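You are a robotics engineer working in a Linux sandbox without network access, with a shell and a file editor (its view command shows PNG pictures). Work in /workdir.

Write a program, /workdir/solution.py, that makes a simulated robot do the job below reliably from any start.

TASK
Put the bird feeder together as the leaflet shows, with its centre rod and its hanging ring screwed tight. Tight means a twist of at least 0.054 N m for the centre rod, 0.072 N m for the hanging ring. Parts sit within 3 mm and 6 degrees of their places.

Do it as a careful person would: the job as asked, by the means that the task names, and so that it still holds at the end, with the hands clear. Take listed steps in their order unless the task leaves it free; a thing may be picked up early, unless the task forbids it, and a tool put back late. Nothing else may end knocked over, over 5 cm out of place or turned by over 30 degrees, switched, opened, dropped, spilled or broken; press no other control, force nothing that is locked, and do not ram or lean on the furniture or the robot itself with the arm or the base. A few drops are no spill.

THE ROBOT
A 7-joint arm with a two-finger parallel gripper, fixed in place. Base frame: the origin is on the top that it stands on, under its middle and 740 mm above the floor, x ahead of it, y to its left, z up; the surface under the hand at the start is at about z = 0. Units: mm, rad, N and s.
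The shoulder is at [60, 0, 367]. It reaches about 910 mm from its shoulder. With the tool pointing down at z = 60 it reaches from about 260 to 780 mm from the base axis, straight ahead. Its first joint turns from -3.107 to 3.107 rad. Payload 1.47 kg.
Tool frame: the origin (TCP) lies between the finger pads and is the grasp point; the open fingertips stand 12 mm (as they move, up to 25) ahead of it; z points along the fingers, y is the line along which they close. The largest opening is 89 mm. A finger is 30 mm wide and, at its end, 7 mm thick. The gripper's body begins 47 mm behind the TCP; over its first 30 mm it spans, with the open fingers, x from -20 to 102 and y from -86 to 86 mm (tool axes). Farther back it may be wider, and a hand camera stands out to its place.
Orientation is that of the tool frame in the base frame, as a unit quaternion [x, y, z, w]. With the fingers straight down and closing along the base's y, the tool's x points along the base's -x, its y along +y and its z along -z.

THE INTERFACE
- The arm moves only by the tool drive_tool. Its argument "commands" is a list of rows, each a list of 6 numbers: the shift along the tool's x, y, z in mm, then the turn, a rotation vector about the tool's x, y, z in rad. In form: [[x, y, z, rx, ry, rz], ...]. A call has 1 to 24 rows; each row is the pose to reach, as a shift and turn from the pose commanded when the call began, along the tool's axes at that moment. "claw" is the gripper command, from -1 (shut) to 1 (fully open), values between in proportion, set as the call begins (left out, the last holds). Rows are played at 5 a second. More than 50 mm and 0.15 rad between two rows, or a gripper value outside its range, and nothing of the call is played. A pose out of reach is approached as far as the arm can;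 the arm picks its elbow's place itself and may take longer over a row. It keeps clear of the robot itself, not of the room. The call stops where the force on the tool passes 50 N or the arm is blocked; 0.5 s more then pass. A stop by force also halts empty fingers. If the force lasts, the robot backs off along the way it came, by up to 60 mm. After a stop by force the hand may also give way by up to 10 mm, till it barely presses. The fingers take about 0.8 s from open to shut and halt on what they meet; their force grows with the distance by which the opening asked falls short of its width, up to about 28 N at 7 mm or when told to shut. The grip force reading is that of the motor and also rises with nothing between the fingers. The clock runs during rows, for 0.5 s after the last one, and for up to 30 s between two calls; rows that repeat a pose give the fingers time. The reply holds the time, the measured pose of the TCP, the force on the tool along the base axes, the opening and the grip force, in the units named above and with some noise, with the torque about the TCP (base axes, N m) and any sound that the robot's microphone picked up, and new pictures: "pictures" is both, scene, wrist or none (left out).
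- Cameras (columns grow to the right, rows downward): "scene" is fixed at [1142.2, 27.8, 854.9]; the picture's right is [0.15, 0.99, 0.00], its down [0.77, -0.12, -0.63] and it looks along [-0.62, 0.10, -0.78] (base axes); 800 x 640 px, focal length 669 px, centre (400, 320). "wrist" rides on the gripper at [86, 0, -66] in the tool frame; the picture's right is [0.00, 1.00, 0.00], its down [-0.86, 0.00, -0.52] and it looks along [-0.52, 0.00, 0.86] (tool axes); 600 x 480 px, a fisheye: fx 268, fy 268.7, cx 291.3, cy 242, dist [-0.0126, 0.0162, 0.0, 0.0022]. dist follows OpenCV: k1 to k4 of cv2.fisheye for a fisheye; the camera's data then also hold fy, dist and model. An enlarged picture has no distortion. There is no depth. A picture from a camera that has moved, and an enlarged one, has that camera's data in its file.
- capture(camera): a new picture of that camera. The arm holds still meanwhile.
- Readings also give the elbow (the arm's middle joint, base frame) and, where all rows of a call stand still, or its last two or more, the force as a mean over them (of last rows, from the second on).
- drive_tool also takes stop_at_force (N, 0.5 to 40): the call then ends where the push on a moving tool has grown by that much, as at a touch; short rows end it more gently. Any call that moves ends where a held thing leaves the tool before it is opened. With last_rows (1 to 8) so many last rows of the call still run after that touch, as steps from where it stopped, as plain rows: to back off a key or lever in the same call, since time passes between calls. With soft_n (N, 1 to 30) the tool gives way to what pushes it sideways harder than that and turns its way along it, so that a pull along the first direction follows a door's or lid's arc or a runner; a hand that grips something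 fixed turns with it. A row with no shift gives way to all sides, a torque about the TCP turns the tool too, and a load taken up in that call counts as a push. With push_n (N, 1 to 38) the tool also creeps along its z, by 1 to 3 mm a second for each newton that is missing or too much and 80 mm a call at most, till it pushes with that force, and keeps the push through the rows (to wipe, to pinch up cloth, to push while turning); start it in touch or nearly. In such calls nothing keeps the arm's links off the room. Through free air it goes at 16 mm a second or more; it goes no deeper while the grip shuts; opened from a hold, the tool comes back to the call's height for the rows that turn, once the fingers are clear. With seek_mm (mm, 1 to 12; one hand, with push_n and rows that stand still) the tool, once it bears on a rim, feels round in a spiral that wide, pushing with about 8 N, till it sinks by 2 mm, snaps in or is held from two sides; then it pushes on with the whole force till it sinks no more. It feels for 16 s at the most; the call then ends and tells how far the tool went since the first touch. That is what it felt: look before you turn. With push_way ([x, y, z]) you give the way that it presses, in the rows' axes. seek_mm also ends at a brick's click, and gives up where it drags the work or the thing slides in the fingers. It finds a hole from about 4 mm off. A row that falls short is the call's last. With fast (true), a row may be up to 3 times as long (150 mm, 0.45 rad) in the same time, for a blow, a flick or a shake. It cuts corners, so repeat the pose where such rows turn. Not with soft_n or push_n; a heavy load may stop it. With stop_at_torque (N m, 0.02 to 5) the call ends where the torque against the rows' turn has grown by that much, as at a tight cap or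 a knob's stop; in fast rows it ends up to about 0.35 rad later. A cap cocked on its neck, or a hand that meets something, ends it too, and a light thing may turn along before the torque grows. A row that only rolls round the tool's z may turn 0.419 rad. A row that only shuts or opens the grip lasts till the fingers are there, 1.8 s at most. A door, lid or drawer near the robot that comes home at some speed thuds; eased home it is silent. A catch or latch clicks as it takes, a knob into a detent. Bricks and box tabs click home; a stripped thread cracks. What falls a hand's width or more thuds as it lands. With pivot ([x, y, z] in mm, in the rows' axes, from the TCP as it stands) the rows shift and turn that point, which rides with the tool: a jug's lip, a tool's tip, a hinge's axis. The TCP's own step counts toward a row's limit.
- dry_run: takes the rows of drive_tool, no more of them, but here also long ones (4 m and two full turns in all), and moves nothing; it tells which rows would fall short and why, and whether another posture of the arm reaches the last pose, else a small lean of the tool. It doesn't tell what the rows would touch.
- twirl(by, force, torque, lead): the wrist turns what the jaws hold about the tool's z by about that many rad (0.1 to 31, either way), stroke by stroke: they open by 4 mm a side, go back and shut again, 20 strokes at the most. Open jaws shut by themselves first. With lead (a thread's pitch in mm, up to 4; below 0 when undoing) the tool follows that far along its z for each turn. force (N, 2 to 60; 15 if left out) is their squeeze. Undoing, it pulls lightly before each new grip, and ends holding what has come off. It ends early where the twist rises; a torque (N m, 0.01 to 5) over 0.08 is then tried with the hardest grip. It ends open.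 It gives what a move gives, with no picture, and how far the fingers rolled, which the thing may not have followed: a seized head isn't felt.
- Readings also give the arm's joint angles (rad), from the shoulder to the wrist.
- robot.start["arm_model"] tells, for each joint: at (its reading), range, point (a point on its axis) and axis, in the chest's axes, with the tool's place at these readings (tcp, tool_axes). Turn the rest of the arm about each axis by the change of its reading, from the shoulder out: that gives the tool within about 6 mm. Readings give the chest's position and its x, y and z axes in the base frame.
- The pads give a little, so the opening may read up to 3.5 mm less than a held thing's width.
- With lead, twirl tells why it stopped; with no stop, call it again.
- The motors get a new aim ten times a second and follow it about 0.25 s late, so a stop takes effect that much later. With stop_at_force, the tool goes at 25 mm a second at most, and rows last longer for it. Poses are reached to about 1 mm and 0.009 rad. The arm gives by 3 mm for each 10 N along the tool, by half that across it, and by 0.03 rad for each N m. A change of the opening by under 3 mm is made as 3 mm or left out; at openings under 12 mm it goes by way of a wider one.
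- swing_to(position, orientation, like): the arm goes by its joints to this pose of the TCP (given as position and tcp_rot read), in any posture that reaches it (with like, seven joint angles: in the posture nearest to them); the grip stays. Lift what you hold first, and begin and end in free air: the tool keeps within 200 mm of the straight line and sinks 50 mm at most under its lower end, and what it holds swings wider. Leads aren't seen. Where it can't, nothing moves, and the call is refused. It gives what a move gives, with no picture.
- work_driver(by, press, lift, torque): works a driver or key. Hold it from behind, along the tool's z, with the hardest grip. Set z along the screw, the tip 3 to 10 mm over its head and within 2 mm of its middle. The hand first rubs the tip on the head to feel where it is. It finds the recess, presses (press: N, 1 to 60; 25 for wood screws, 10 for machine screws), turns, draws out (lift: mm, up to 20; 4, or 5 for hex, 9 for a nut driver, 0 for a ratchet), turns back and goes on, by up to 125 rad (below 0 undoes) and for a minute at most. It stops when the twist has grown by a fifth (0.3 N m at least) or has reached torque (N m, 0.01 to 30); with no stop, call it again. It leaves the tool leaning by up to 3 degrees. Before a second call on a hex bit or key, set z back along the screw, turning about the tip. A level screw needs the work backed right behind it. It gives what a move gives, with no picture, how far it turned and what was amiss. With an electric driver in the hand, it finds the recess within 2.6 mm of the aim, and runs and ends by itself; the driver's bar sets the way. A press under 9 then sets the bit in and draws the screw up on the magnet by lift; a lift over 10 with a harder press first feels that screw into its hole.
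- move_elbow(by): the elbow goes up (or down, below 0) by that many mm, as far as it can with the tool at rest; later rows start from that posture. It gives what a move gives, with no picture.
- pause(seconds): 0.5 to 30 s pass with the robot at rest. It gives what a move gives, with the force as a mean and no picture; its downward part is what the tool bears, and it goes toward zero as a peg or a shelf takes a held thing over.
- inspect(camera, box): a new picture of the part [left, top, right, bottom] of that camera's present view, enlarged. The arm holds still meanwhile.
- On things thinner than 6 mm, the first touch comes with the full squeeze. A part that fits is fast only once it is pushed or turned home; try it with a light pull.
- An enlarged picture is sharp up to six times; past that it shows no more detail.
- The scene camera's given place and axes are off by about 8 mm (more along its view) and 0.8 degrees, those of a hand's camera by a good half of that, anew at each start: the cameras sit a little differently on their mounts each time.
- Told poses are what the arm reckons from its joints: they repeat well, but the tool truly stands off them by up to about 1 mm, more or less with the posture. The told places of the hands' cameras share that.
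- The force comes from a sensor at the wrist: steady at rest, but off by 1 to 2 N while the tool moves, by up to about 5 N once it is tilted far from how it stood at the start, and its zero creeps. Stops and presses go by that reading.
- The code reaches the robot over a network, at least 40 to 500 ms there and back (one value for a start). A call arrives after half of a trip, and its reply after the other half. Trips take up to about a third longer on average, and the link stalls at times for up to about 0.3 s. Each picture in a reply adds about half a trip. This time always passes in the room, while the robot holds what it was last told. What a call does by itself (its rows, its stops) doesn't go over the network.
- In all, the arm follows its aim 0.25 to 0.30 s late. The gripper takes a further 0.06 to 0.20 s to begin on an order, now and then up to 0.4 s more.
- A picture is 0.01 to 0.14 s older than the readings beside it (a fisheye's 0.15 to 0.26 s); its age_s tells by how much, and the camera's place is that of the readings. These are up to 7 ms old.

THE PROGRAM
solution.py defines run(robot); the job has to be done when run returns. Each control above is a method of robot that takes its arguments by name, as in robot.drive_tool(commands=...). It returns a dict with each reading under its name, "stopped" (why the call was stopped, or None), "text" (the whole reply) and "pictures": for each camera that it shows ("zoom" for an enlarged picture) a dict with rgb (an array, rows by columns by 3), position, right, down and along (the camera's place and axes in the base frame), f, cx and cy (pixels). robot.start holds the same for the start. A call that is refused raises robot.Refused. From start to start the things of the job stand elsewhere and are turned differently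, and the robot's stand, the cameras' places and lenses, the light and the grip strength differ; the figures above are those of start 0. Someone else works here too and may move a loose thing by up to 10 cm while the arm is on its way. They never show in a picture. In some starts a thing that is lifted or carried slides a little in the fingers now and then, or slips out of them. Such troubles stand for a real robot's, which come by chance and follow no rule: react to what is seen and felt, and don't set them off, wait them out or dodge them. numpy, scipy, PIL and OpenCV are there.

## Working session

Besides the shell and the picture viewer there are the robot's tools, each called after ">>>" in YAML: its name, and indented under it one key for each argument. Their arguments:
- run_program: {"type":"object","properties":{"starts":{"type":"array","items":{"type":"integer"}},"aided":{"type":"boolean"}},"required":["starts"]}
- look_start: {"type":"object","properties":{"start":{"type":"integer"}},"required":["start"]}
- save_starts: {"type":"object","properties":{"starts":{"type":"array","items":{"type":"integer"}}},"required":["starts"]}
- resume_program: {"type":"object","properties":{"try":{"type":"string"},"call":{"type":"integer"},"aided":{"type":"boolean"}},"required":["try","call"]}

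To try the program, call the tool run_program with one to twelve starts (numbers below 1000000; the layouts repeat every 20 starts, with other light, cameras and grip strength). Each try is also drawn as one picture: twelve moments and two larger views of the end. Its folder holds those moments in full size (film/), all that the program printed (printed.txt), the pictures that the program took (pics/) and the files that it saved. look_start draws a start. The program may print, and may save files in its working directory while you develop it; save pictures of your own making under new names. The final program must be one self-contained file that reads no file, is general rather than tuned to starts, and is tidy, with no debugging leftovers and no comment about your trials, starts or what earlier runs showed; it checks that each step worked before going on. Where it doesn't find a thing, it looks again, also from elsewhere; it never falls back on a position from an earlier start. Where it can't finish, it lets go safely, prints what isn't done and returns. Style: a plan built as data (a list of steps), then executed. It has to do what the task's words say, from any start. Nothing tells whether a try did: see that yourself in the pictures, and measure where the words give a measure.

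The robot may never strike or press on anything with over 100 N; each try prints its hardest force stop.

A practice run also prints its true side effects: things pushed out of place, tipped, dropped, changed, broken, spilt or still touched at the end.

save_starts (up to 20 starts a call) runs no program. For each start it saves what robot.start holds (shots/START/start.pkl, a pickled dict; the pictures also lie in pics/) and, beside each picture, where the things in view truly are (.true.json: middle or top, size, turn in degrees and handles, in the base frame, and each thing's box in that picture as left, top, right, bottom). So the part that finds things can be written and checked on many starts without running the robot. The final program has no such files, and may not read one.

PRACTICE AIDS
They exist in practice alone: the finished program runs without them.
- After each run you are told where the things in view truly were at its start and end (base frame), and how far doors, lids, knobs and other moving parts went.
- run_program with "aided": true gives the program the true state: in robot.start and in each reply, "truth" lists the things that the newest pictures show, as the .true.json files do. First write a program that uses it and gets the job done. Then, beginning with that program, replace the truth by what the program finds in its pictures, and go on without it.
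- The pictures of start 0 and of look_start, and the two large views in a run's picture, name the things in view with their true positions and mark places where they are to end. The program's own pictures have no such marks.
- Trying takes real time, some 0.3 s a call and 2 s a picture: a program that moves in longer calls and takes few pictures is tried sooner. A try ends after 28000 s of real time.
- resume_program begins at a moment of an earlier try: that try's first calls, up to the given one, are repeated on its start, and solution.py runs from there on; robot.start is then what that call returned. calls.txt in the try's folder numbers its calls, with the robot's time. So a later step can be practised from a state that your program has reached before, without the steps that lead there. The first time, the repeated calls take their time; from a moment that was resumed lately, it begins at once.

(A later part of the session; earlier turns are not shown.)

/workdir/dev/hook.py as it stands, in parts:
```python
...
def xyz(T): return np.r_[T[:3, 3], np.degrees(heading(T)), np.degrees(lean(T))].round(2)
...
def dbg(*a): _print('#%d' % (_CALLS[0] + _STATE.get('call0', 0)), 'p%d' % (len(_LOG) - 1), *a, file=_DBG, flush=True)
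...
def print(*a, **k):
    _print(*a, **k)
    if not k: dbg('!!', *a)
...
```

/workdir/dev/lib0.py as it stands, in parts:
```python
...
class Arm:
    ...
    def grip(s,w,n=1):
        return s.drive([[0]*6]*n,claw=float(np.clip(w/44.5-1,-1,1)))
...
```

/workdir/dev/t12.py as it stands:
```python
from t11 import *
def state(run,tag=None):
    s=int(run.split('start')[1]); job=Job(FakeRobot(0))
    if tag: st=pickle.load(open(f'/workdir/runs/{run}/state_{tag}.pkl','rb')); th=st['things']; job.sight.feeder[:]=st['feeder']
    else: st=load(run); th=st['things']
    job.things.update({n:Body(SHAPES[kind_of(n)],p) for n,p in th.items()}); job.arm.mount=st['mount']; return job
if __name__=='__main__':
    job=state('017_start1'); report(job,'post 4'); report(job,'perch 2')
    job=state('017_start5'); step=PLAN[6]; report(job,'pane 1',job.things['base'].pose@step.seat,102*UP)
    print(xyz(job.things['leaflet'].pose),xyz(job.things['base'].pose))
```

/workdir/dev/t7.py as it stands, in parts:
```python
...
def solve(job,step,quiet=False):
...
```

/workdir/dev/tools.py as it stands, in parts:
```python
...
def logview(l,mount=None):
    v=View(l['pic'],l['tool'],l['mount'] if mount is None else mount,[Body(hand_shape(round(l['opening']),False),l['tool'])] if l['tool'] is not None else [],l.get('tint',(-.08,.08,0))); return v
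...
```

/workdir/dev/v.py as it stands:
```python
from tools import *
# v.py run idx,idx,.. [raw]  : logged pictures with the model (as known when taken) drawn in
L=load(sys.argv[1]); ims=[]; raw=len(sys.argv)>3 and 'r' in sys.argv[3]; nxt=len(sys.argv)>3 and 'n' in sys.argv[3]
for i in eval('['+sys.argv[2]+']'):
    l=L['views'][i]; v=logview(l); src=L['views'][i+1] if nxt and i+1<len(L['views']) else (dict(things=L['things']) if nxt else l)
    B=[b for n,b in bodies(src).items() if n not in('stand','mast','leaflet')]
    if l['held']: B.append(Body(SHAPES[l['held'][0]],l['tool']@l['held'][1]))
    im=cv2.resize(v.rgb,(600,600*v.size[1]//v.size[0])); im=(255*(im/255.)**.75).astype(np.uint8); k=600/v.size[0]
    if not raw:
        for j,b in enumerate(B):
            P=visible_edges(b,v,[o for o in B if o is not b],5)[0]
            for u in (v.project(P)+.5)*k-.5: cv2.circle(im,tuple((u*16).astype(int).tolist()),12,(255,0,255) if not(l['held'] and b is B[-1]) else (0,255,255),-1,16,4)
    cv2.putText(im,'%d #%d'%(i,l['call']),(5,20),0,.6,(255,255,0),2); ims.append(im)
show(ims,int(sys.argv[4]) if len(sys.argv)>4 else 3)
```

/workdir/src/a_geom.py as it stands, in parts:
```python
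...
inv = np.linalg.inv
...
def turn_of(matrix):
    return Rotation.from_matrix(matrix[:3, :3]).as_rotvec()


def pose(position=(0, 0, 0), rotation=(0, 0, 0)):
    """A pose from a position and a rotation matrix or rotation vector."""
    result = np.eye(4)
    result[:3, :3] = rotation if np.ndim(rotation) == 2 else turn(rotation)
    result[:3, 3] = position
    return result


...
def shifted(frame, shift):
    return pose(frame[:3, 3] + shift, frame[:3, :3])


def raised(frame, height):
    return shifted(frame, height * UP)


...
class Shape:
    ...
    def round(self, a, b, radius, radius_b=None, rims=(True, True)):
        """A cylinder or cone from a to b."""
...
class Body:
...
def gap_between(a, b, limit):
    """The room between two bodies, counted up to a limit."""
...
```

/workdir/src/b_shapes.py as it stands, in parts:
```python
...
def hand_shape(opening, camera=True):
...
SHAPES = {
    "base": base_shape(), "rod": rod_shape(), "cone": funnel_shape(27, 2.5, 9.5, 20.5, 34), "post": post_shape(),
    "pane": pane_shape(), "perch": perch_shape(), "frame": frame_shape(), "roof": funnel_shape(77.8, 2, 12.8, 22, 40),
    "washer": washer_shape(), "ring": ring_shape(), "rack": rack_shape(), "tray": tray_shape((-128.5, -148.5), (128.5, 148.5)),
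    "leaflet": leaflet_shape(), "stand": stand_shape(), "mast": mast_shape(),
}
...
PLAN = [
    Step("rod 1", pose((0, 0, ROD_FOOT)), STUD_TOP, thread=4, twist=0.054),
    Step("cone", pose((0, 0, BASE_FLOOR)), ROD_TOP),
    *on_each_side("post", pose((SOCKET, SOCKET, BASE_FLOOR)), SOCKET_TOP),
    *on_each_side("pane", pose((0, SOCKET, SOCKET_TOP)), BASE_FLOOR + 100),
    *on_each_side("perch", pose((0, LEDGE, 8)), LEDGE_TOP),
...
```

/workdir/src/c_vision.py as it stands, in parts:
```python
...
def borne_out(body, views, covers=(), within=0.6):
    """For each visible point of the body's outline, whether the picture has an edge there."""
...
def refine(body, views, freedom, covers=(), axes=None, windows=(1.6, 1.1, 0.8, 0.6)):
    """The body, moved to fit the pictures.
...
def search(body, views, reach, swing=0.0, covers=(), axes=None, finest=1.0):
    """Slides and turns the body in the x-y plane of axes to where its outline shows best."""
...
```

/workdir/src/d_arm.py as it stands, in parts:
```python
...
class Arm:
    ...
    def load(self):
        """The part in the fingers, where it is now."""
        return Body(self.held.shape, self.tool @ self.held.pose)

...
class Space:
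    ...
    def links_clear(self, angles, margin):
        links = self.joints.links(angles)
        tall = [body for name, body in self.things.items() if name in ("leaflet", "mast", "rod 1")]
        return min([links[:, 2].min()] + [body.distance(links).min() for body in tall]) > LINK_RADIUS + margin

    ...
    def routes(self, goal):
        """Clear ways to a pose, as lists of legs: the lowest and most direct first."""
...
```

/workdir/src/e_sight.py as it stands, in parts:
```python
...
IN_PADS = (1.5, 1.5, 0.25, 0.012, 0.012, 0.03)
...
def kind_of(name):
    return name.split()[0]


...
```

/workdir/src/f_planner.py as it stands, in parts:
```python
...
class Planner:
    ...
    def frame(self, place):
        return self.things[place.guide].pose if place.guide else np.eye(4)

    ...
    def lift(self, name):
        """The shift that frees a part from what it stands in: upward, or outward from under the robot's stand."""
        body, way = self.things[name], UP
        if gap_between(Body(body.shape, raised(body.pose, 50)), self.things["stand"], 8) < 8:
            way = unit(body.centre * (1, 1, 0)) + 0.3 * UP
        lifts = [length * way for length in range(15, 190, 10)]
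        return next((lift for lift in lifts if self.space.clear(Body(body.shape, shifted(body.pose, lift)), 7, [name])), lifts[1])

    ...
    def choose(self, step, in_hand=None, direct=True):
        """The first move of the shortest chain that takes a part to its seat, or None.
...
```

View /workdir/pics/m1.png

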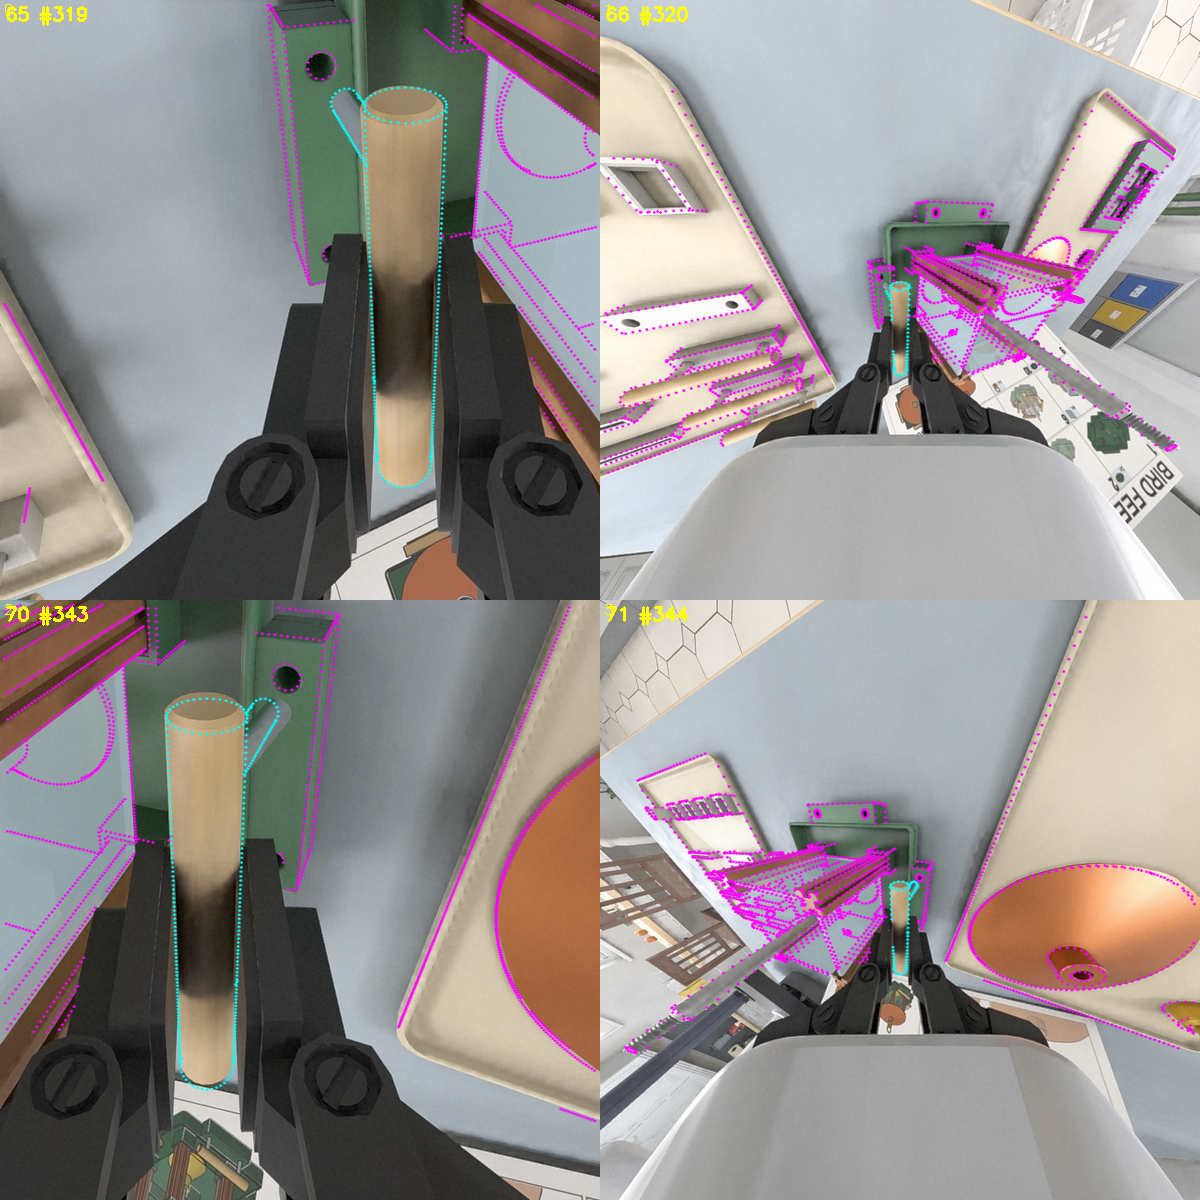

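View /workdir/pics/m.png

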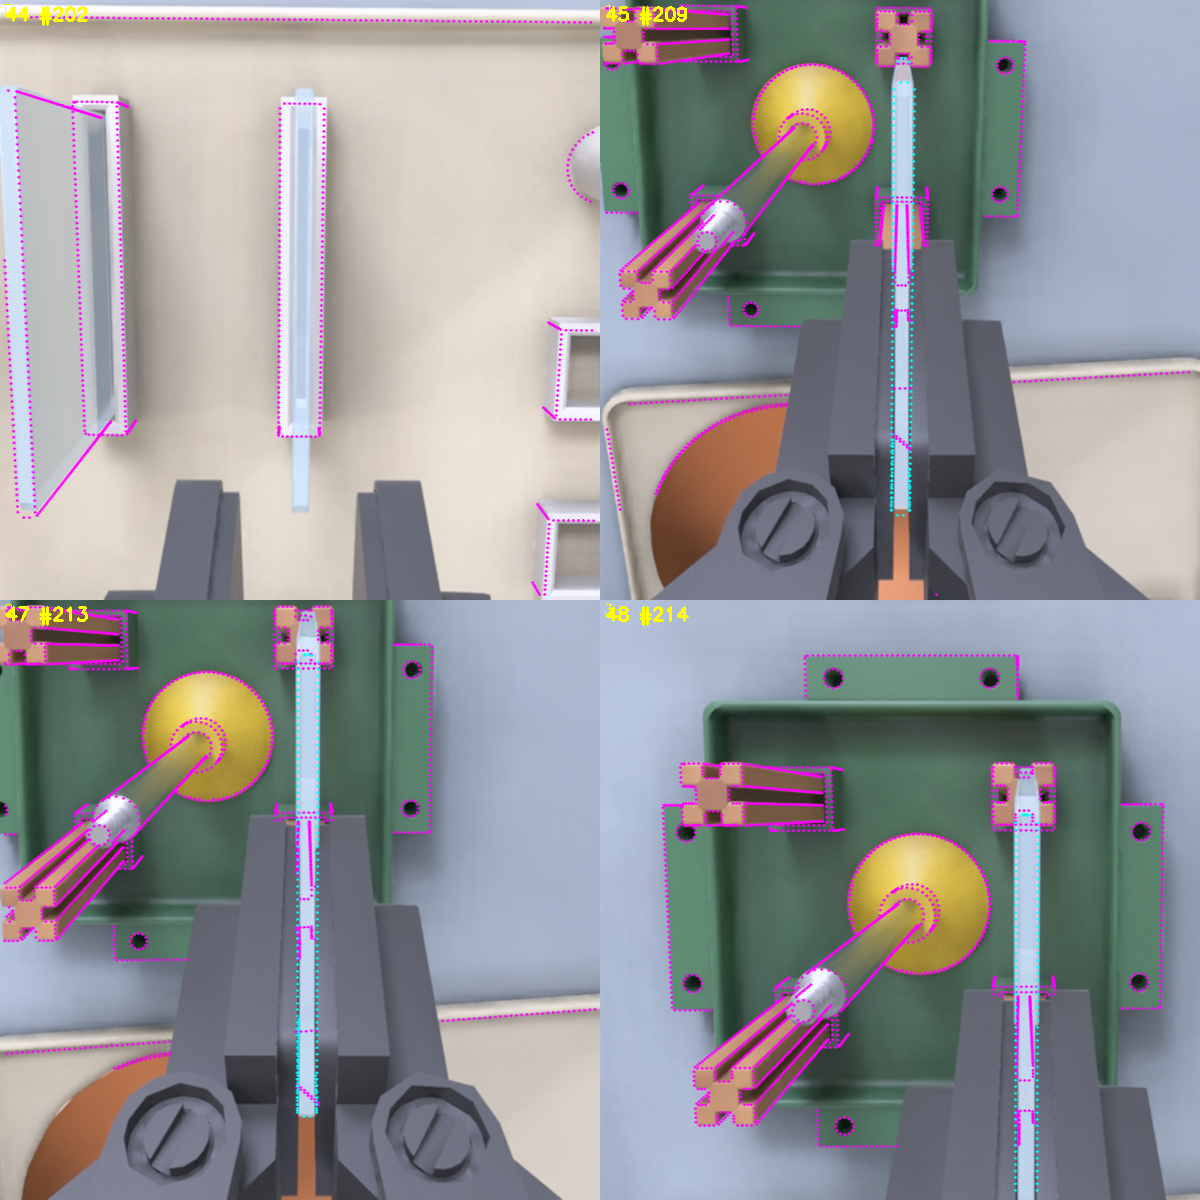

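```bash
cd /workdir/runs && python3 - <<'EOF'
import re,glob,numpy as np
for f in sorted(glob.glob('01[78]_start*/dbg.log')):
    name=None;g=None;first=False
    for l in open(f):
        m=re.search(r'plan (\w+ ?\d?) (\w+) grip (\d+)',l)
        if m: name,g=m[1],m[3]; first=True
        m=re.search(r'#(\d+) p(\d+) load (\S+) \[(.*?)\] \[(.*?)\]',l)
        if m:
            a=np.array(m[4].split(),float); b=np.array(m[5].split(),float)
            if np.abs(a).max()>1.6 or np.abs(b).max()>1.2 or float(m[3])<.75: print(f[:10],'p'+m[2],name,'g'+g,'first' if first else 'again',m[3],a,b)
            first=False
EOF
```

```text
017_start0 p96 washer g1 first 0.86 [-5.48 12.46 -0.29] [-0.39 -0.44 21.95]
017_start0 p98 washer g1 again 0.79 [ 0.31  0.63 -0.06] [-0.09 -0.16  1.61]
017_start0 p103 ring g0 first 0.72 [ 0.72 -0.41 -0.01] [-0.33 -0.07  0.41]
017_start1 p11 rod 1 g0 first 0.88 [-7.66  7.89  0.11] [ 0.06  0.1  -2.21]
017_start1 p32 post 2 g0 first 0.97 [-1.65  1.32  0.06] [-0.25 -0.16 -0.51]
017_start1 p41 post 3 g0 first 0.97 [-1.73  1.38  0.28] [ 0.13  0.08 -0.44]
017_start4 p30 post 2 g0 first 0.97 [-1.7   1.79 -0.13] [ 0.12 -0.01 -0.37]
017_start4 p35 post 3 g0 first 0.98 [-1.75  1.92 -0.2 ] [ 0.04  0.09 -0.41]
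017_start4 p95 washer g5 first 0.68 [-4.13  4.44  0.  ] [0.06 0.03 0.89]
017_start4 p100 ring g0 first 0.99 [-0.66  2.12 -0.2 ] [ 0.16 -0.07 -0.55]
018_start1 p11 rod 1 g0 first 0.91 [-5.86  6.35  0.14] [-0.09  0.11 -1.65]
018_start1 p63 pane 2 g9 first 0.98 [1.39 2.38 0.07] [-0.05 -0.13 -0.49]
018_start1 p86 perch 2 g48 first 0.96 [-1.66  1.37  0.47] [-0.04  0.19 -0.49]
018_start1 p94 perch 2 g36 first 0.96 [-1.47 -1.39  0.36] [ 0.21  0.68 -8.3 ]
018_start1 p96 perch 2 g36 again 0.96 [-0.08  0.44 -0.01] [0.11 0.24 1.36]
018_start1 p104 perch 2 g38 first 0.94 [-0.82 -0.08 -0.36] [-0.06  0.05 -1.75]
018_start1 p109 perch 2 g3 first 0.79 [-2.24  2.9  -0.07] [-0.23  0.09  2.34]
018_start1 p111 perch 2 g3 again 0.84 [ 1.22 -2.57  0.07] [-1.97 -0.11 -0.18]
018_start1 p139 washer g3 first 0.93 [-0.41 -0.45 -0.  ] [-0.22 -0.1  -2.17]
018_start1 p141 washer g3 again 0.48 [12.03 -0.97  0.11] [ 0.02 -0.02  1.63]
018_start1 p143 washer g3 again 0.82 [-13.31  32.43  -0.19] [-2.300e-01  1.000e-02  2.773e+01]
018_start1 p145 washer g3 again 0.84 [-21.58  26.55  -0.23] [-0.29 -0.17 12.77]
018_start1 p147 washer g3 again 0.54 [-11.82  12.32  -0.13] [-0.27 -0.2  10.63]
018_start1 p149 washer g3 again 0.59 [-15.34  14.61   0.  ] [-0.12  0.28 10.84]
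018_start2 p30 post 2 g0 first 0.97 [-1.67  1.78 -0.23] [-0.16  0.41 -0.4 ]
018_start2 p40 post 4 g1 first 0.99 [-0.72  1.79  0.26] [-0.04  0.31 -0.25]
018_start2 p45 pane 1 g6 first 0.96 [-3.44  6.44  0.35] [-0.69  0.95  4.25]
018_start2 p47 pane 1 g6 again 0.96 [ 0.53 -1.13  0.07] [-0.22  0.07  1.31]
018_start2 p65 pane 2 g6 first 0.95 [-0.45  1.85  0.15] [-0.71  1.13  0.15]
018_start2 p70 pane 3 g6 first 0.93 [-0.78  1.7   0.28] [-0.35  0.68  0.17]
018_start2 p75 pane 4 g6 first 0.97 [-0.18  1.63  0.09] [-0.51  0.91  0.16]
018_start2 p85 perch 2 g3 first 0.88 [-1.41  2.71 -0.09] [-0.31  0.62  1.68]
018_start2 p87 perch 2 g3 again 0.82 [ 0.92 -2.34  0.03] [0.08 0.01 0.55]
018_start2 p89 perch 2 g3 again 0.76 [ 0.25 -1.9   0.01] [0.1  0.03 0.34]
018_start2 p91 perch 2 g3 again 0.74 [ 0.26 -0.68  0.  ] [ 0.15  0.   -0.61]
018_start2 p123 frame g44 first 0.67 [ 0.03 -0.09  0.17] [-0.81  2.52 -0.38]
018_start2 p128 roof g4 first 0.83 [-0.05  1.93 -0.1 ] [-0.18  0.16  3.07]
018_start2 p136 washer g2 first 0.98 [-1.72  1.23 -0.12] [ 0.12  0.11 -0.35]
018_start2 p138 washer g2 again 0.98 [-3.23 -6.41  0.09] [-0.41  0.09 -0.31]
018_start2 p142 washer g2 again 0.45 [ 3.22 -0.85 -0.1 ] [0.06 0.09 3.98]
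018_start2 p144 washer g2 again 0.51 [-11.85  -2.     0.15] [-0.28  0.07 11.18]
018_start2 p146 washer g2 again 0.49 [-16.63  -1.91   0.13] [ -0.35   0.21 -36.36]
018_start2 p148 washer g2 again 0.49 [ 0.   -0.26  0.04] [ 0.45 -0.24 -0.27]
018_start3 p20 cone g8 first 0.95 [ 0.66 -3.33  0.09] [ 0.07 -0.13  0.49]
018_start3 p30 post 2 g0 first 0.98 [-1.63  1.34  0.21] [ 0.09 -0.44 -0.48]
018_start3 p40 post 4 g0 first 0.98 [-1.19  2.57 -0.17] [ 0.04 -0.02 -0.22]
018_start3 p50 pane 2 g9 first 0.98 [1.98 0.85 0.32] [ 0.12 -0.05 -0.96]
018_start3 p55 pane 3 g3 first 0.93 [ 1.82 -0.83 -0.24] [-0.35 -0.61 -0.67]
018_start3 p76 perch 2 g3 again 0.81 [ 0.03 -0.22  0.05] [ 1.33 -0.07 -0.58]
018_start3 p119 perch 2 g36 first 0.84 [-0.44 -0.37  0.11] [ 0.26  0.05 -1.86]
018_start5 p27 post 1 g0 first 0.99 [-1.77  1.2   0.19] [-0.12 -0.57 -0.38]
018_start5 p37 post 3 g0 first 0.98 [-1.64  1.12  0.14] [-0.09 -0.36 -0.29]
018_start5 p47 pane 1 g6 first 0.94 [-2.95  5.68  0.15] [ 0.55 -0.11 11.86]
018_start5 p51 pane 1 g6 again 0.83 [3.35 3.65 0.1 ] [ 0.24 -0.16 -5.84]
018_start5 p55 pane 1 g6 again 0.91 [-13.04   9.63   0.05] [-0.33  0.26  8.5 ]
018_start5 p57 pane 1 g6 again 0.94 [-12.87   8.3   -0.  ] [-0.1   0.17  3.62]
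018_start5 p70 pane 1 g3 first 0.98 [ 9.79 10.84 -0.19] [ -0.56  -0.76 -11.5 ]
018_start5 p74 pane 1 g3 again 0.91 [-12.7   11.35   0.73] [ -0.12   0.78 -10.46]
018_start5 p76 pane 1 g3 again 0.94 [-8.27  3.39  0.04] [-0.12 -0.05  1.83]
018_start5 p96 pane 2 g6 first 0.89 [-9.47  6.16  0.11] [ 0.52 -0.17 -3.33]
018_start6 p63 pane 4 g3 first 0.96 [ 1.55 -0.8   0.13] [ 0.41  0.39 -1.49]
018_start6 p109 perch 3 g3 first 0.81 [-0.4   1.26 -0.15] [ 1.53  0.21 -0.04]
018_start6 p133 perch 3 g38 first 0.99 [-0.43 -0.46 -0.58] [-0.1  -0.09 -1.75]
018_start6 p138 perch 3 g3 first 0.68 [ 0.27  0.53 -0.14] [-0.09 -0.01  1.23]
018_start8 p58 pane 3 g3 first 0.89 [ 0.74 -0.71 -0.17] [ 0.    0.02 -2.19]
018_start8 p63 pane 4 g3 first 0.91 [ 3.44 -8.9  -0.17] [ 0.12 -0.16  5.21]
018_start8 p99 perch 2 g38 first 0.93 [-1.73  0.49 -0.57] [-0.52 -0.48 -3.85]
018_start8 p106 perch 2 g3 first 0.77 [0.48 1.8  0.03] [-0.41 -0.26 -0.76]
018_start9 p11 rod 1 g3 first 0.78 [-1.64  0.99 -0.1 ] [-0.   -0.03 -0.34]
018_start9 p45 pane 1 g6 first 1.00 [-6.31  6.18 -0.03] [ 0.34 -0.2   5.61]
018_start9 p82 perch 1 g4 first 0.70 [ 0.4  -0.77 -0.  ] [-0.34 -0.12 -0.58]
```

```bash
cd /workdir/runs && sed -n '/== survey/,/start thread/p' 018_start1/dbg.log | cut -c1-140; cd ../dev; python3 v.py 018_start1 "11,139,141" n 3 && cp ../pics/m.png ../pics/m1.png; cd ../runs; sed -n '/== roof/,/== washer/p' 018_start1/dbg.log | cut -c1-140 | head -30;  sed -n '/== roof/,$p' 018_start2/dbg.log | cut -c1-140 | head -40
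```

```text
#26 p9 !! == survey call 26 real 194
#26 p9 plan rod 1 final grip 0 [365.75 390.83 151.85  45.06]
#30 p10 confirm rod 1 0.97 [-0.84  0.99 -0.01  0.  ]
#33 p10 gap 9.9 [-0.2 -0.1  0.1]
#39 p11 load 0.91 [-5.86  6.35  0.14] [-0.09  0.11 -1.65]
#40 p12 follow base 0.88 [-0.27  0.3   0.01  0.07]
#40 p12 replan (True, 'base')
#43 p13 load 0.90 [ 0.08 -0.06  0.03] [-0.02  0.03  0.13]
#44 p14 follow base 0.90 [-0.07 -0.36 -0.06 -0.05]
#46 p14 lower [ 1.69  0.75 -0.68] [-0.1 -0.1 -0.7]
#47 p14 start thread 15 [ 0.   0.1 -0.6] [-0.01 -0.02 -0.01] None
#652 p137 !! == roof call 652 real 2016
#652 p137 plan washer final grip 3 [ 818.74 -229.79   32.97  -20.44]
#656 p138 confirm washer 0.90 [ 0.13 -0.3   0.1   0.  ]
#659 p138 gap 28.9 [-2.   0.7  0.2]
#663 p139 load 0.93 [-0.41 -0.45 -0.  ] [-0.22 -0.1  -2.17]
#664 p140 follow base 0.79 [-0.24  0.28  0.7  -0.17]
#666 p140 lower [-0.1  -0.16 -8.13] [-2.   0.5  0.1]
#666 p140 !! washer: nothing bears the part in its place
#671 p141 load 0.48 [12.03 -0.97  0.11] [ 0.02 -0.02  1.63]
#672 p142 follow base 0.79 [ 0.03 -0.1   0.73 -0.09]
#672 p142 replan (True, 'base')
#675 p143 load 0.82 [-13.31  32.43  -0.19] [-0.23  0.01 27.73]
#676 p144 follow base 0.73 [ 0.    0.21  0.83 -0.12]
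#676 p144 replan (True, 'base')
#676 p144 !! washer: there is no clear way for the arm
#681 p145 load 0.84 [-21.58  26.55  -0.23] [-0.29 -0.17 12.77]
#682 p146 follow base 0.77 [ 0.37 -0.37  1.07 -0.38]
#682 p146 replan None
#682 p146 !! washer: no place is in reach with this grip
#683 p146 replan None
#683 p146 !! washer: no place is in reach with this grip
#686 p147 load 0.54 [-11.82  12.32  -0.13] [-0.27 -0.2  10.63]
#687 p148 follow base 0.67 [-0.21 -0.3   0.77  0.48]
#687 p148 replan None
#687 p148 !! washer: no place is in reach with this grip
#691 p149 load 0.59 [-15.34  14.61   0.  ] [-0.12  0.28 10.84]
#692 p150 follow base 0.74 [ 0.6   0.16  0.58 -0.32]
#692 p150 replan None
#692 p150 !! washer: no place is in reach with this grip
#699 p150 !! washer: the part was set down
#771 p131 !! == roof call 771 real 2822
#780 p134 study washer 0.96 [   7.72 -292.3     4.      0.67    0.  ] [   7.72 -292.3     7.5 ]
#780 p134 plan washer final grip 2 [   8.58 -288.93   32.73 -104.33]
#784 p135 confirm washer 0.89 [-0.06 -0.49 -0.09  0.  ]
#787 p135 gap 29.6 [ 0.1 -0.1 -0.2]
#792 p136 load 0.98 [-1.72  1.23 -0.12] [ 0.12  0.11 -0.35]
#793 p137 follow base 0.80 [ 0.74 -0.16 -0.33  0.1 ]
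#795 p137 lower [ 0.09  0.35 -7.86] [-0.1 -0.3  0.3]
#795 p137 !! washer: nothing bears the part in its place
#800 p138 load 0.98 [-3.23 -6.41  0.09] [-0.41  0.09 -0.31]
#801 p139 follow base 0.82 [-0.15  0.26 -0.44 -0.01]
#801 p139 replan (True, 'base')
#804 p140 load 0.95 [-0.11  0.14  0.03] [-0.11  0.01  0.04]
#805 p141 follow base 0.84 [-0.3  -0.4  -0.62 -0.01]
#807 p141 lower [ 1.08  0.95 -7.41] [1.6 1.8 2.1]
#807 p141 !! washer: nothing bears the part in its place
#812 p142 load 0.45 [ 3.22 -0.85 -0.1 ] [0.06 0.09 3.98]
#813 p143 follow base 0.81 [ 0.3   0.25 -0.41  0.03]
#813 p143 replan (True, 'base')
#816 p144 load 0.51 [-11.85  -2.     0.15] [-0.28  0.07 11.18]
#817 p145 follow base 0.82 [-0.32  0.   -0.31  0.17]
#817 p145 replan (True, 'base')
#820 p146 load 0.49 [-16.63  -1.91   0.13] [ -0.35   0.21 -36.36]
#821 p147 follow base 0.77 [ 0.37  0.15 -0.28  0.  ]
#821 p147 replan (True, 'base')
#825 p148 load 0.49 [ 0.   -0.26  0.04] [ 0.45 -0.24 -0.27]
#826 p149 follow base 0.74 [-0.28  0.17 -0.72 -0.38]
#828 p149 lower [ 1.02 -0.82  0.47] [-0.2  0.   1.2]
#833 p151 follow base 0.76 [ 0.15 -0.59 -0.13  0.1 ]
#833 p151 above washer 0.47 [-0.89 -0.36  0.16] 0.47 3.0
#833 p151 !! washer: the part does not show in its place
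#839 p153 follow base 0.72 [ 0.27  1.01 -0.16  0.16]
#839 p153 above washer 0.24 [-0.28  0.16 -0.86] 0.23 4.6
#839 p153 spot washer 0.23 [ 548.78 -269.2     5.1    20.89   19.6 ]
#845 p155 follow base 0.70 [-0.24 -0.04 -0.23  0.06]
#845 p155 above washer 0.29 [ 0.2  -0.25  0.29] 0.24 5.2
#845 p155 spot washer 0.19 [ 552.41 -390.76    4.     10.85    0.  ]
#851 p157 follow tray 0.76 [-0.42 -0.54 -0.57 -0.09]
#851 p157 above washer 0.00 [0. 0. 0.] 0.00 2.0
#851 p157 spot washer 0.33 [ 234.97 -372.66    6.74  -12.12   15.8 ]
```

View /workdir/pics/m1.png

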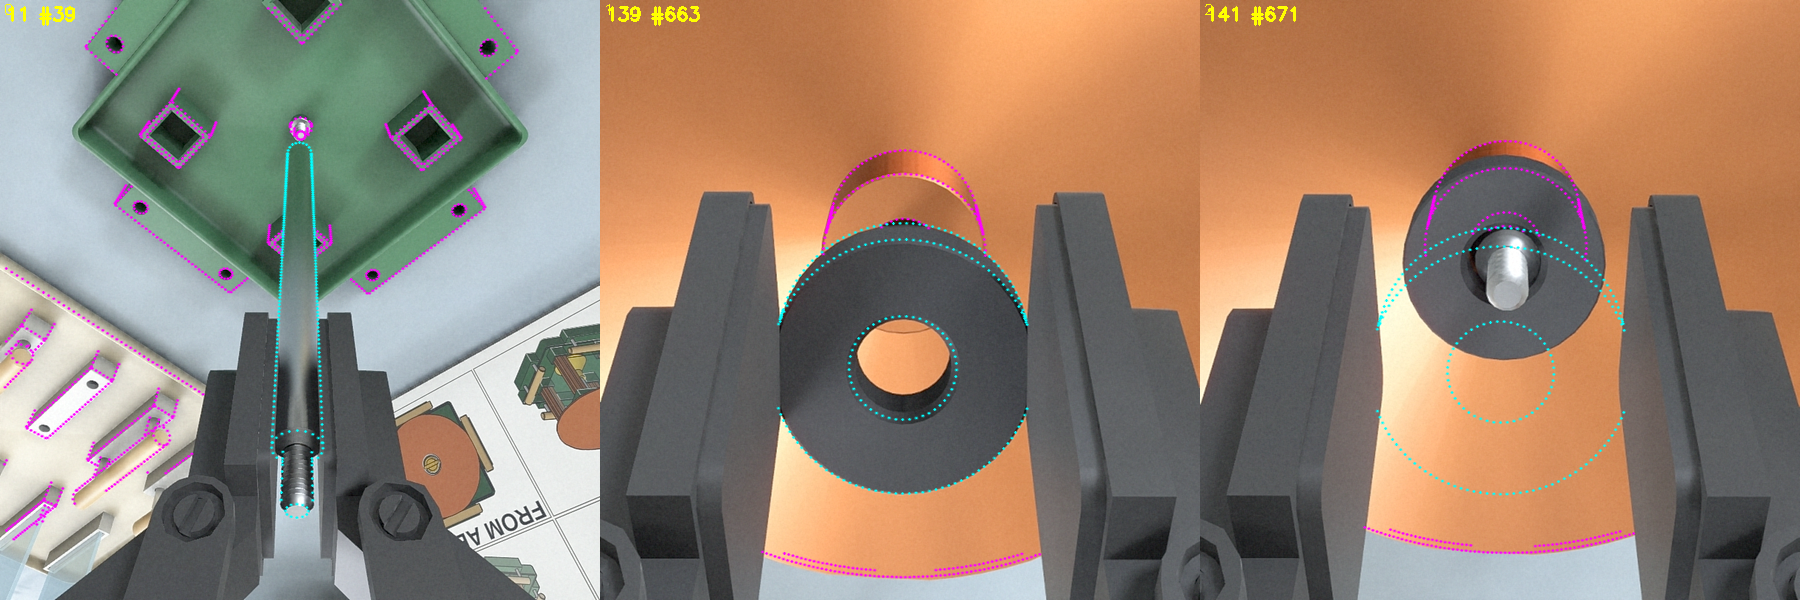

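```bash
cd /workdir/dev && cat > t20.py <<'EOF'
from t12 import *
import re
def loads(run,kinds):
    name=None
    for l in open(f'/workdir/runs/{run}/dbg.log'):
        m=re.search(r'plan (\w+ ?\d?) (\w+) grip (\d+)',l)
        if m: name,g=m[1],m[3]; first=True
        m=re.search(r'#(\d+) p(\d+) load (\S+) \[(.*?)\] \[(.*?)\]',l)
        if m:
            if kind_of(name) in kinds: yield int(m[2]),name,int(g),first
            first=False
if __name__=='__main__':
  for run in ['018_start%d'%s for s in (1,2,3,6,8,9)]:
    L=load(run); out=[]
    for i,name,g,first in loads(run,['perch']):
        if not first or g>34: continue
        l=L['views'][i]; v=logview(l); b=Body(SHAPES['perch'],l['tool']@l['held'][1]); cov=[]
        best=(0,0)
        for a in np.arange(-.3,.3,.02):
            t=Body(b.shape,b.pose@pose((0,0,36),(a,0,0))@pose((0,0,-36))); pads=l['tool']@pose((0,0,18),(np.pi/2,0,0))
            f=refine(t,[v],IN_PADS,cov,pads); h=borne_out(f,[v],cov); best=max(best,((2*h-1).sum(),np.degrees(turn_of(inv(b.pose)@f.pose)),h.mean()),key=score)
        out.append('p%d g%d %s %.2f'%(i,g,best[1].round(1),best[2]))
    print(run,*out,sep='\n   ')
EOF
timeout 550 python3 t20.py; cd ../runs; grep -h -A2 "plan perch . final grip 3" 018_start[23]/dbg.log | cut -c1-120 | head -12; sed -n '333,338p' 018_start3/calls.log | cut -c1-250
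```

```text
018_start1
   p78 g4 [-0.6 -0.2  0.4] 0.78
   p109 g3 [-5.7  0.1  0.1] 0.88
   p116 g3 [ 0.  -0.2 -0. ] 0.88
   p121 g4 [ 0.7 -0.3  0.2] 0.85
018_start2
   p80 g4 [ 0.9 -0.4 -0.4] 0.87
   p85 g3 [ 0.3 -0.  -0.7] 0.76
   p113 g4 [-0.5 -0.5 -0.5] 0.86
   p118 g3 [ 0.9  0.  -0.3] 0.85
018_start3
   p65 g4 [-1.1 -0.2  0.4] 0.82
   p70 g3 [-5.6 -0.4  0. ] 0.91
   p101 g3 [-4.7 -0.3  0.1] 0.90
018_start6
   p70 g4 [-0.2 -0.1  0. ] 0.89
   p75 g3 [-3.3 -0.2 -0.2] 0.91
   p80 g3 [-3.6  0.1  0.2] 0.90
   p109 g3 [-6.3  0.  -0.2] 0.89
   p138 g3 [-6.2 -0.   0.1] 0.90
018_start8
   p83 g4 [ 0.6 -0.2  0.2] 0.95
   p106 g3 [-6.8 -0.6  0. ] 0.87
   p121 g3 [-3.1 -0.5 -0.1] 0.90
018_start9
   p82 g4 [-0.7 -0.4  0.3] 0.70
   p87 g3 [-0.6 -0.6 -0. ] 0.81
#518 p83 plan perch 2 final grip 3 [ 608.27 -269.05   55.9    -0.09]
#521 p84 confirm perch 2 1.00 [ 0.37 -1.37 -0.12 -0.01]
#524 p84 gap 12.0 [-0.1  0.1  0.2]
--
#630 p98 plan perch 2 final grip 3 [ 247.91 -335.22   51.9   -95.6 ]
#634 p99 confirm perch 2 0.52 [-4.57  2.19 -0.08 -0.37]
#634 p99 !! perch 2: the part is not where it was seen
--
#701 p116 plan perch 4 final grip 3 [ 608.42 -175.05   55.9    -0.09]
#705 p117 confirm perch 4 0.97 [-0.39 -1.55 -0.12  0.  ]
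#708 p117 gap 12.0 [-0.1  0.1  0. ]
--
333 drive_tool {} 1 [0. 0. 0. 0. 0. 0.] -> 649.5 [415.0, 278.9, 114.8] f [-0.3, 0.4, -1.0] m [-0.12, 0.01, 0.05] gap 22.4 q [ 0.66  0.52  0.03  1.96 -0.06  1.01 -1.64] ['mean force: [-0.26, 0.43, -1.07]'] 0.6s
334 inspect {'camera': 'wrist', 'box': [210, 140, 386, 315]} pic 69
335 drive_tool {} 1 [ 0.33 -0.45 22.47 -0.   -0.   -0.  ] -> 650.8 [409.7, 273.9, 93.6] f [-0.2, 0.0, -1.5] m [-0.07, 0.02, 0.02] gap 22.4 q [ 0.65  0.55  0.03  1.99 -0.07  0.95 -1.63] [] 0.9s
336 drive_tool {'stop_at_force': 7} 12 [ 0.06 -0.06 40.06 -0.    0.   -0.  ] -> 653.8 [399.1, 264.2, 55.9] f [-0.1, 0.1, -1.2] m [-0.08, 0.03, 0.02] gap 22.4 q [ 0.65  0.61  0.03  2.04 -0.07  0.85 -1.63] [] 2.2s
337 drive_tool {'claw': -1.0} 2 [0. 0. 0. 0. 0. 0.] -> 655.3 [399.0, 264.2, 56.0] f [-0.2, 0.0, -1.1] m [-0.09, 0.03, 0.01] gap 12.0 q [ 0.65  0.61  0.03  2.04 -0.07  0.85 -1.63] ['mean force: [-0.16, 0.09, -1.09]'] 1.5s
338 drive_tool {'stop_at_force': 14} 7 [  0.31  -8.74 -23.59   0.    -0.     0.  ] -> 657.3 [399.3, 264.0, 80.6] f [0.0, -0.1, -1.4] m [-0.03, 0.05, 0.0] gap 12.0 q [ 0.64  0.55  0.04  2.05 -0.07  0.9  -1.63] [] 2.3s
```

```bash
cd /workdir/runs; for s in 6 8; do grep -B3 -A7 "cone: the part is not" 018_start$s/dbg.log | cut -c1-130; grep "spot cone" 018_start$s/dbg.log | head -1; done; grep -B3 -A6 "frame: the part is not" 018_start1/dbg.log | cut -c1-130;  grep "spot frame" 018_start1/dbg.log | head -1; grep -A12 "== perch 2" 018_start9/dbg.log | cut -c1-130
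```

```text
#97 p18 !! == rod 1 call 97 real 328
#97 p18 plan cone final grip 8 [782.86 -34.77  52.31 108.94]
#102 p19 confirm cone 0.06 [-1.62  2.32 -0.03  0.  ]
#102 p19 !! cone: the part is not where it was seen
#108 p21 follow base 0.81 [-0.6   0.41  0.6   0.22]
#108 p21 follow tray 0.99 [-0.07 -0.16  0.15  0.03]
#108 p21 above cone 0.07 [-0.49  0.67 -0.  ] 0.07 2.6
#108 p21 spot cone 0.90 [810.38 -77.31   4.    16.86   0.  ]
#108 p21 plan cone final grip 8 [805.52 -69.5   52.31 121.86]
#111 p22 confirm cone 0.97 [0.15 0.01 0.   0.  ]
#114 p22 gap 18.8 [0.3 0.6 0. ]
#26 p9 spot cone 0.87 [785.84 -43.47   4.     3.94   0.  ]
#96 p18 !! == rod 1 call 96 real 343
#96 p18 plan cone final grip 6 [ 785.54  -37.06   50.93 -107.56]
#100 p19 confirm cone 0.60 [ 0.33  0.81  0.26 -0.11]
#100 p19 !! cone: the part is not where it was seen
#106 p21 follow tray 0.85 [ 0.53  1.37 -0.22 -0.11]
#106 p21 above cone 0.04 [-0.43  0.36  0.25] 0.12 41.1
#106 p21 spot cone 0.83 [787.38 -31.44   4.     3.07   0.  ]
#106 p21 plan cone final grip 8 [784.53 -22.7   52.31 108.07]
#109 p22 confirm cone 0.99 [-0.12  0.1   0.03  0.  ]
#112 p22 gap 18.0 [-0.9  1.   0.5]
#113 p22 swing refused [562.29   6.   292.17 -33.21 135.95] [-0.18  0.77  0.05  1.09  0.3   1.98  0.47]
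#26 p9 spot cone 0.88 [787.33 -30.99   1.67  -2.47   0.81]
#598 p124 !! == perch 4 call 598 real 1823
#598 p124 plan frame final grip 40 [ 871.03 -140.87   44.66    0.07]
#603 p125 confirm frame 0.35 [0.04 5.44 0.15 0.26]
#603 p125 !! frame: the part is not where it was seen
#609 p127 follow tray 0.90 [-0.48 -0.07 -0.43  0.04]
#609 p127 above frame 0.00 [0. 0. 0.] 0.00 2.0
#609 p127 spot frame 0.83 [ 842.5  -101.23    4.     45.15    0.  ]
#609 p127 plan frame final grip 36 [ 843.23 -101.23   45.26    0.15]
#612 p128 confirm frame 0.99 [ 0.53 -0.46  0.43  0.  ]
#615 p128 gap 22.1 [-2.   0.8  0.1]
#26 p9 spot frame 0.93 [ 876.34 -140.86    4.     45.07    0.  ]
#587 p90 !! == perch 2 call 587 real 1993
#587 p90 plan perch 3 final grip 3 [585.17 269.38  55.9   45.22]
#591 p91 confirm perch 3 0.96 [ 0.15  0.82 -0.1   0.15]
#594 p91 gap 12.0 [0.  0.4 0.5]
#595 p91 !! perch 3: there is no clear way for the arm
#595 p91 !! perch 3: there is no clear way for the arm
#595 p91 !! perch 3: there is no clear way for the arm
#595 p91 replan (False, 'base')
#595 p91 !! perch 3: there is no clear way for the arm
#595 p91 !! perch 3: there is no clear way for the arm
#595 p91 !! perch 3: there is no clear way for the arm
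#602 p91 !! perch 3: the part was set down
#608 p93 follow base 0.51 [1.68 0.09 0.77 0.05]
```

```bash
cd /workdir/dev && cat > t21.py <<'EOF'
from t12 import *
job=state('018_start9','perch2'); step=PLAN[12]; m=job.planner.choose(step); name=step.name
arm=job.arm; part=m.start; arm.tool=shifted(part@m.grip.tool,job.planner.lift(name)); arm.angles=arm.joints.solve(arm.tool); arm.opening=12
arm.held=Body(SHAPES['perch'],inv(m.grip.tool)); job.things.pop(name)
goal=raised(job.planner.frame(m.place)@m.seat@m.grip.tool,m.place.entry+20); print(xyz(goal),arm.joints.solve(goal),arm.angles)
for h in (0,20,50,80,110,180,260):
    t=raised(goal,h); a=arm.joints.solve(t)
    print(h,a is not None and job.space.links_clear(a,3),{n:round(min(gap_between(Body(hand_shape(12),t),b,40),gap_between(Body(arm.held.shape,t@arm.held.pose),b,40)),1) for n,b in job.things.items() if min(gap_between(Body(hand_shape(12),t),b,40),gap_between(Body(arm.held.shape,t@arm.held.pose),b,40))<40})
print(next(job.space.routes(goal),None))
EOF
timeout 300 python3 t21.py | sed 's/np.float64//g' | cut -c1-250
```

```text
[355.01   5.88  93.9  -48.11 160.  ] [ 0.12  0.07 -0.02  2.82  1.72  0.21 -0.75] [ 0.3   0.85  0.1   1.53  0.31  0.94 -0.63]
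0 True {'base': (16.0), 'rod 1': (38.3), 'post 2': (18.1), 'post 3': (18.1), 'pane 1': (29.5), 'pane 2': (29.5), 'pane 3': (21.2)}
20 True {'base': (36.0), 'rod 1': (38.6), 'post 2': (19.3), 'post 3': (19.3), 'pane 1': (29.5), 'pane 2': (29.5), 'pane 3': (22.2)}
50 True {'post 2': (20.1), 'post 3': (20.1), 'pane 1': (32.5), 'pane 2': (32.5), 'pane 3': (26.5)}
80 True {'post 2': (32.1), 'post 3': (32.1), 'pane 3': (37.8)}
110 True {}
180 True {}
260 True {}
None
```

```bash
cd /workdir/runs; for s in 1 2 3 5 6 8 9; do echo "-- $s"; sed -n '/start thread/,/== rod/p' 018_start$s/dbg.log | grep -E "twists|tight|follow|STOP" | cut -c1-130; done; sed -n '/== washer/,$p' 018_start1/dbg.log | grep -E "twists|tight|follow|STOP|review" | cut -c1-400
```

```text
-- 1
#52 p16 follow base 0.88 [0.38 0.65 0.15 0.02]
#57 p18 follow base 0.90 [-0.13 -0.75 -0.09  0.06]
#93 p18 stroke [0.19 0.08 0.75] [0.8 0.3 0. ] -0.07 STOP
#98 p18 twists [ 40.  70.  50. 100. 110.]
#98 p18 tight with 0.0 mm left
#103 p20 follow base 0.89 [ 0.23  0.16  0.25 -0.27]
#737 p161 follow base 0.76 [-0.01  0.02  0.61 -0.16]
#741 p163 follow base 0.80 [ 0.15  0.17  0.21 -0.04]
#793 p163 stroke [-0.04  0.33  0.49] [-3.1  0.  -0.1] -0.07 STOP
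#800 p163 twists [ 60.  70.  60.  90. 120. 140. 150.]
#800 p163 tight with 1.32 mm left
#805 p165 follow base 0.76 [ 0.02  0.59  0.67 -0.35]
#814 p168 follow base 0.80 [ 0.37 -0.15  0.66 -0.03]
-- 2
#48 p14 follow base 0.86 [-1.1   0.23 -0.37  0.34]
#53 p16 follow base 0.93 [ 0.32 -0.59 -0.48  0.04]
#89 p16 stroke [ 0.14 -0.22  0.65] [0.8 0.1 0.2] -0.03 STOP
#94 p16 twists [ 70.  90.  80. 120. 120.]
#94 p16 tight with 0.0 mm left
#99 p18 follow base 0.92 [-0.5  -1.07 -0.38 -4.08]
-- 3
#48 p14 follow base 0.88 [-0.15  0.12  0.49  0.07]
#53 p16 follow base 0.91 [ 0.09  0.2  -0.01 -0.1 ]
#89 p16 stroke [0.39 0.69 0.45] [-0.4 -0.1 -0.3] -0.03 STOP
#94 p16 twists [ 60.  80.  90. 110. 120.]
#94 p16 tight with 0.0 mm left
#99 p18 follow base 0.90 [-0.26  1.63  0.39 -0.36]
-- 5
#48 p14 follow base 0.82 [-0.08 -0.39  0.07  0.01]
#53 p16 follow base 0.92 [0.01 0.33 0.17 0.09]
#89 p16 stroke [ 0.3   1.08 -0.25] [-0.4  0.4 -0.2] -0.1 STOP
#97 p16 twists [20. 50. 70. 90. 90. 70. 20. 60.]
#97 p16 tight with 0.0 mm left
#102 p18 follow base 0.17 [-0.26  0.43 -0.22  0.17]
-- 6
#48 p14 follow base 0.91 [-0.2   0.    0.2  -0.01]
#53 p16 follow base 0.93 [-0.31 -0.29 -0.14 -0.05]
#85 p16 stroke [-0.22 -0.26  0.13] [-0.4  0.3  0. ] -0.08 STOP
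#92 p16 twists [ 60.  80. 110.  80.  80.  30. 100.]
#92 p16 tight with 0.0 mm left
#97 p18 follow base 0.89 [-0.07 -0.76  0.25 -0.19]
-- 8
#48 p14 follow base 0.90 [ 0.88 -0.16 -0.04 -0.84]
#53 p16 follow base 0.92 [ 0.52  0.29 -0.1   0.09]
#85 p16 stroke [-0.01 -0.78  0.49] [-0.7 -1.2  0.8] -0.06 STOP
#91 p16 twists [ 70.  20.  80.  90. 100. 120.]
#91 p16 tight with 0.0 mm left
#96 p18 follow base 0.88 [-0.25 -0.47  0.03 -1.39]
-- 9
#48 p14 follow base 0.88 [ 1.1  -0.14  0.36 -0.43]
#53 p16 follow base 0.85 [-0.01  0.35  0.02  0.06]
#89 p16 stroke [0.2  0.57 0.56] [0.3 1.4 0.2] -0.05 STOP
#93 p16 twists [ 40.  80. 100. 100.]
#93 p16 tight with 0.0 mm left
#98 p18 follow base 0.87 [-0.01 -0.03  0.16 -0.01]
#729 p159 follow base 0.76 [0.27 0.71 0.19 0.32]
#737 p161 follow base 0.76 [-0.01  0.02  0.61 -0.16]
#741 p163 follow base 0.80 [ 0.15  0.17  0.21 -0.04]
#793 p163 stroke [-0.04  0.33  0.49] [-3.1  0.  -0.1] -0.07 STOP
#800 p163 twists [ 60.  70.  60.  90. 120. 140. 150.]
#800 p163 tight with 1.32 mm left
#805 p165 follow base 0.76 [ 0.02  0.59  0.67 -0.35]
#814 p168 follow base 0.80 [ 0.37 -0.15  0.66 -0.03]
#814 p168 review {'base': (427, np.float64(0.83)), 'rod 1': (0, 0), 'cone': (0, 0), 'post 1': (117, np.float64(0.79)), 'post 2': (0, 0), 'post 3': (0, 0), 'post 4': (122, np.float64(0.94)), 'pane 1': (4, np.float64(1.0)), 'pane 2': (0, 0), 'pane 3': (0, 0), 'pane 4': (3, np.float64(1.0)), 'perch 1': (104, np.float32(0.99)), 'perch 2': (107, np.float64(0.97)), 'perch 3': (43, np.float64(0.97)), 'pe
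#814 p168 !! review []
```

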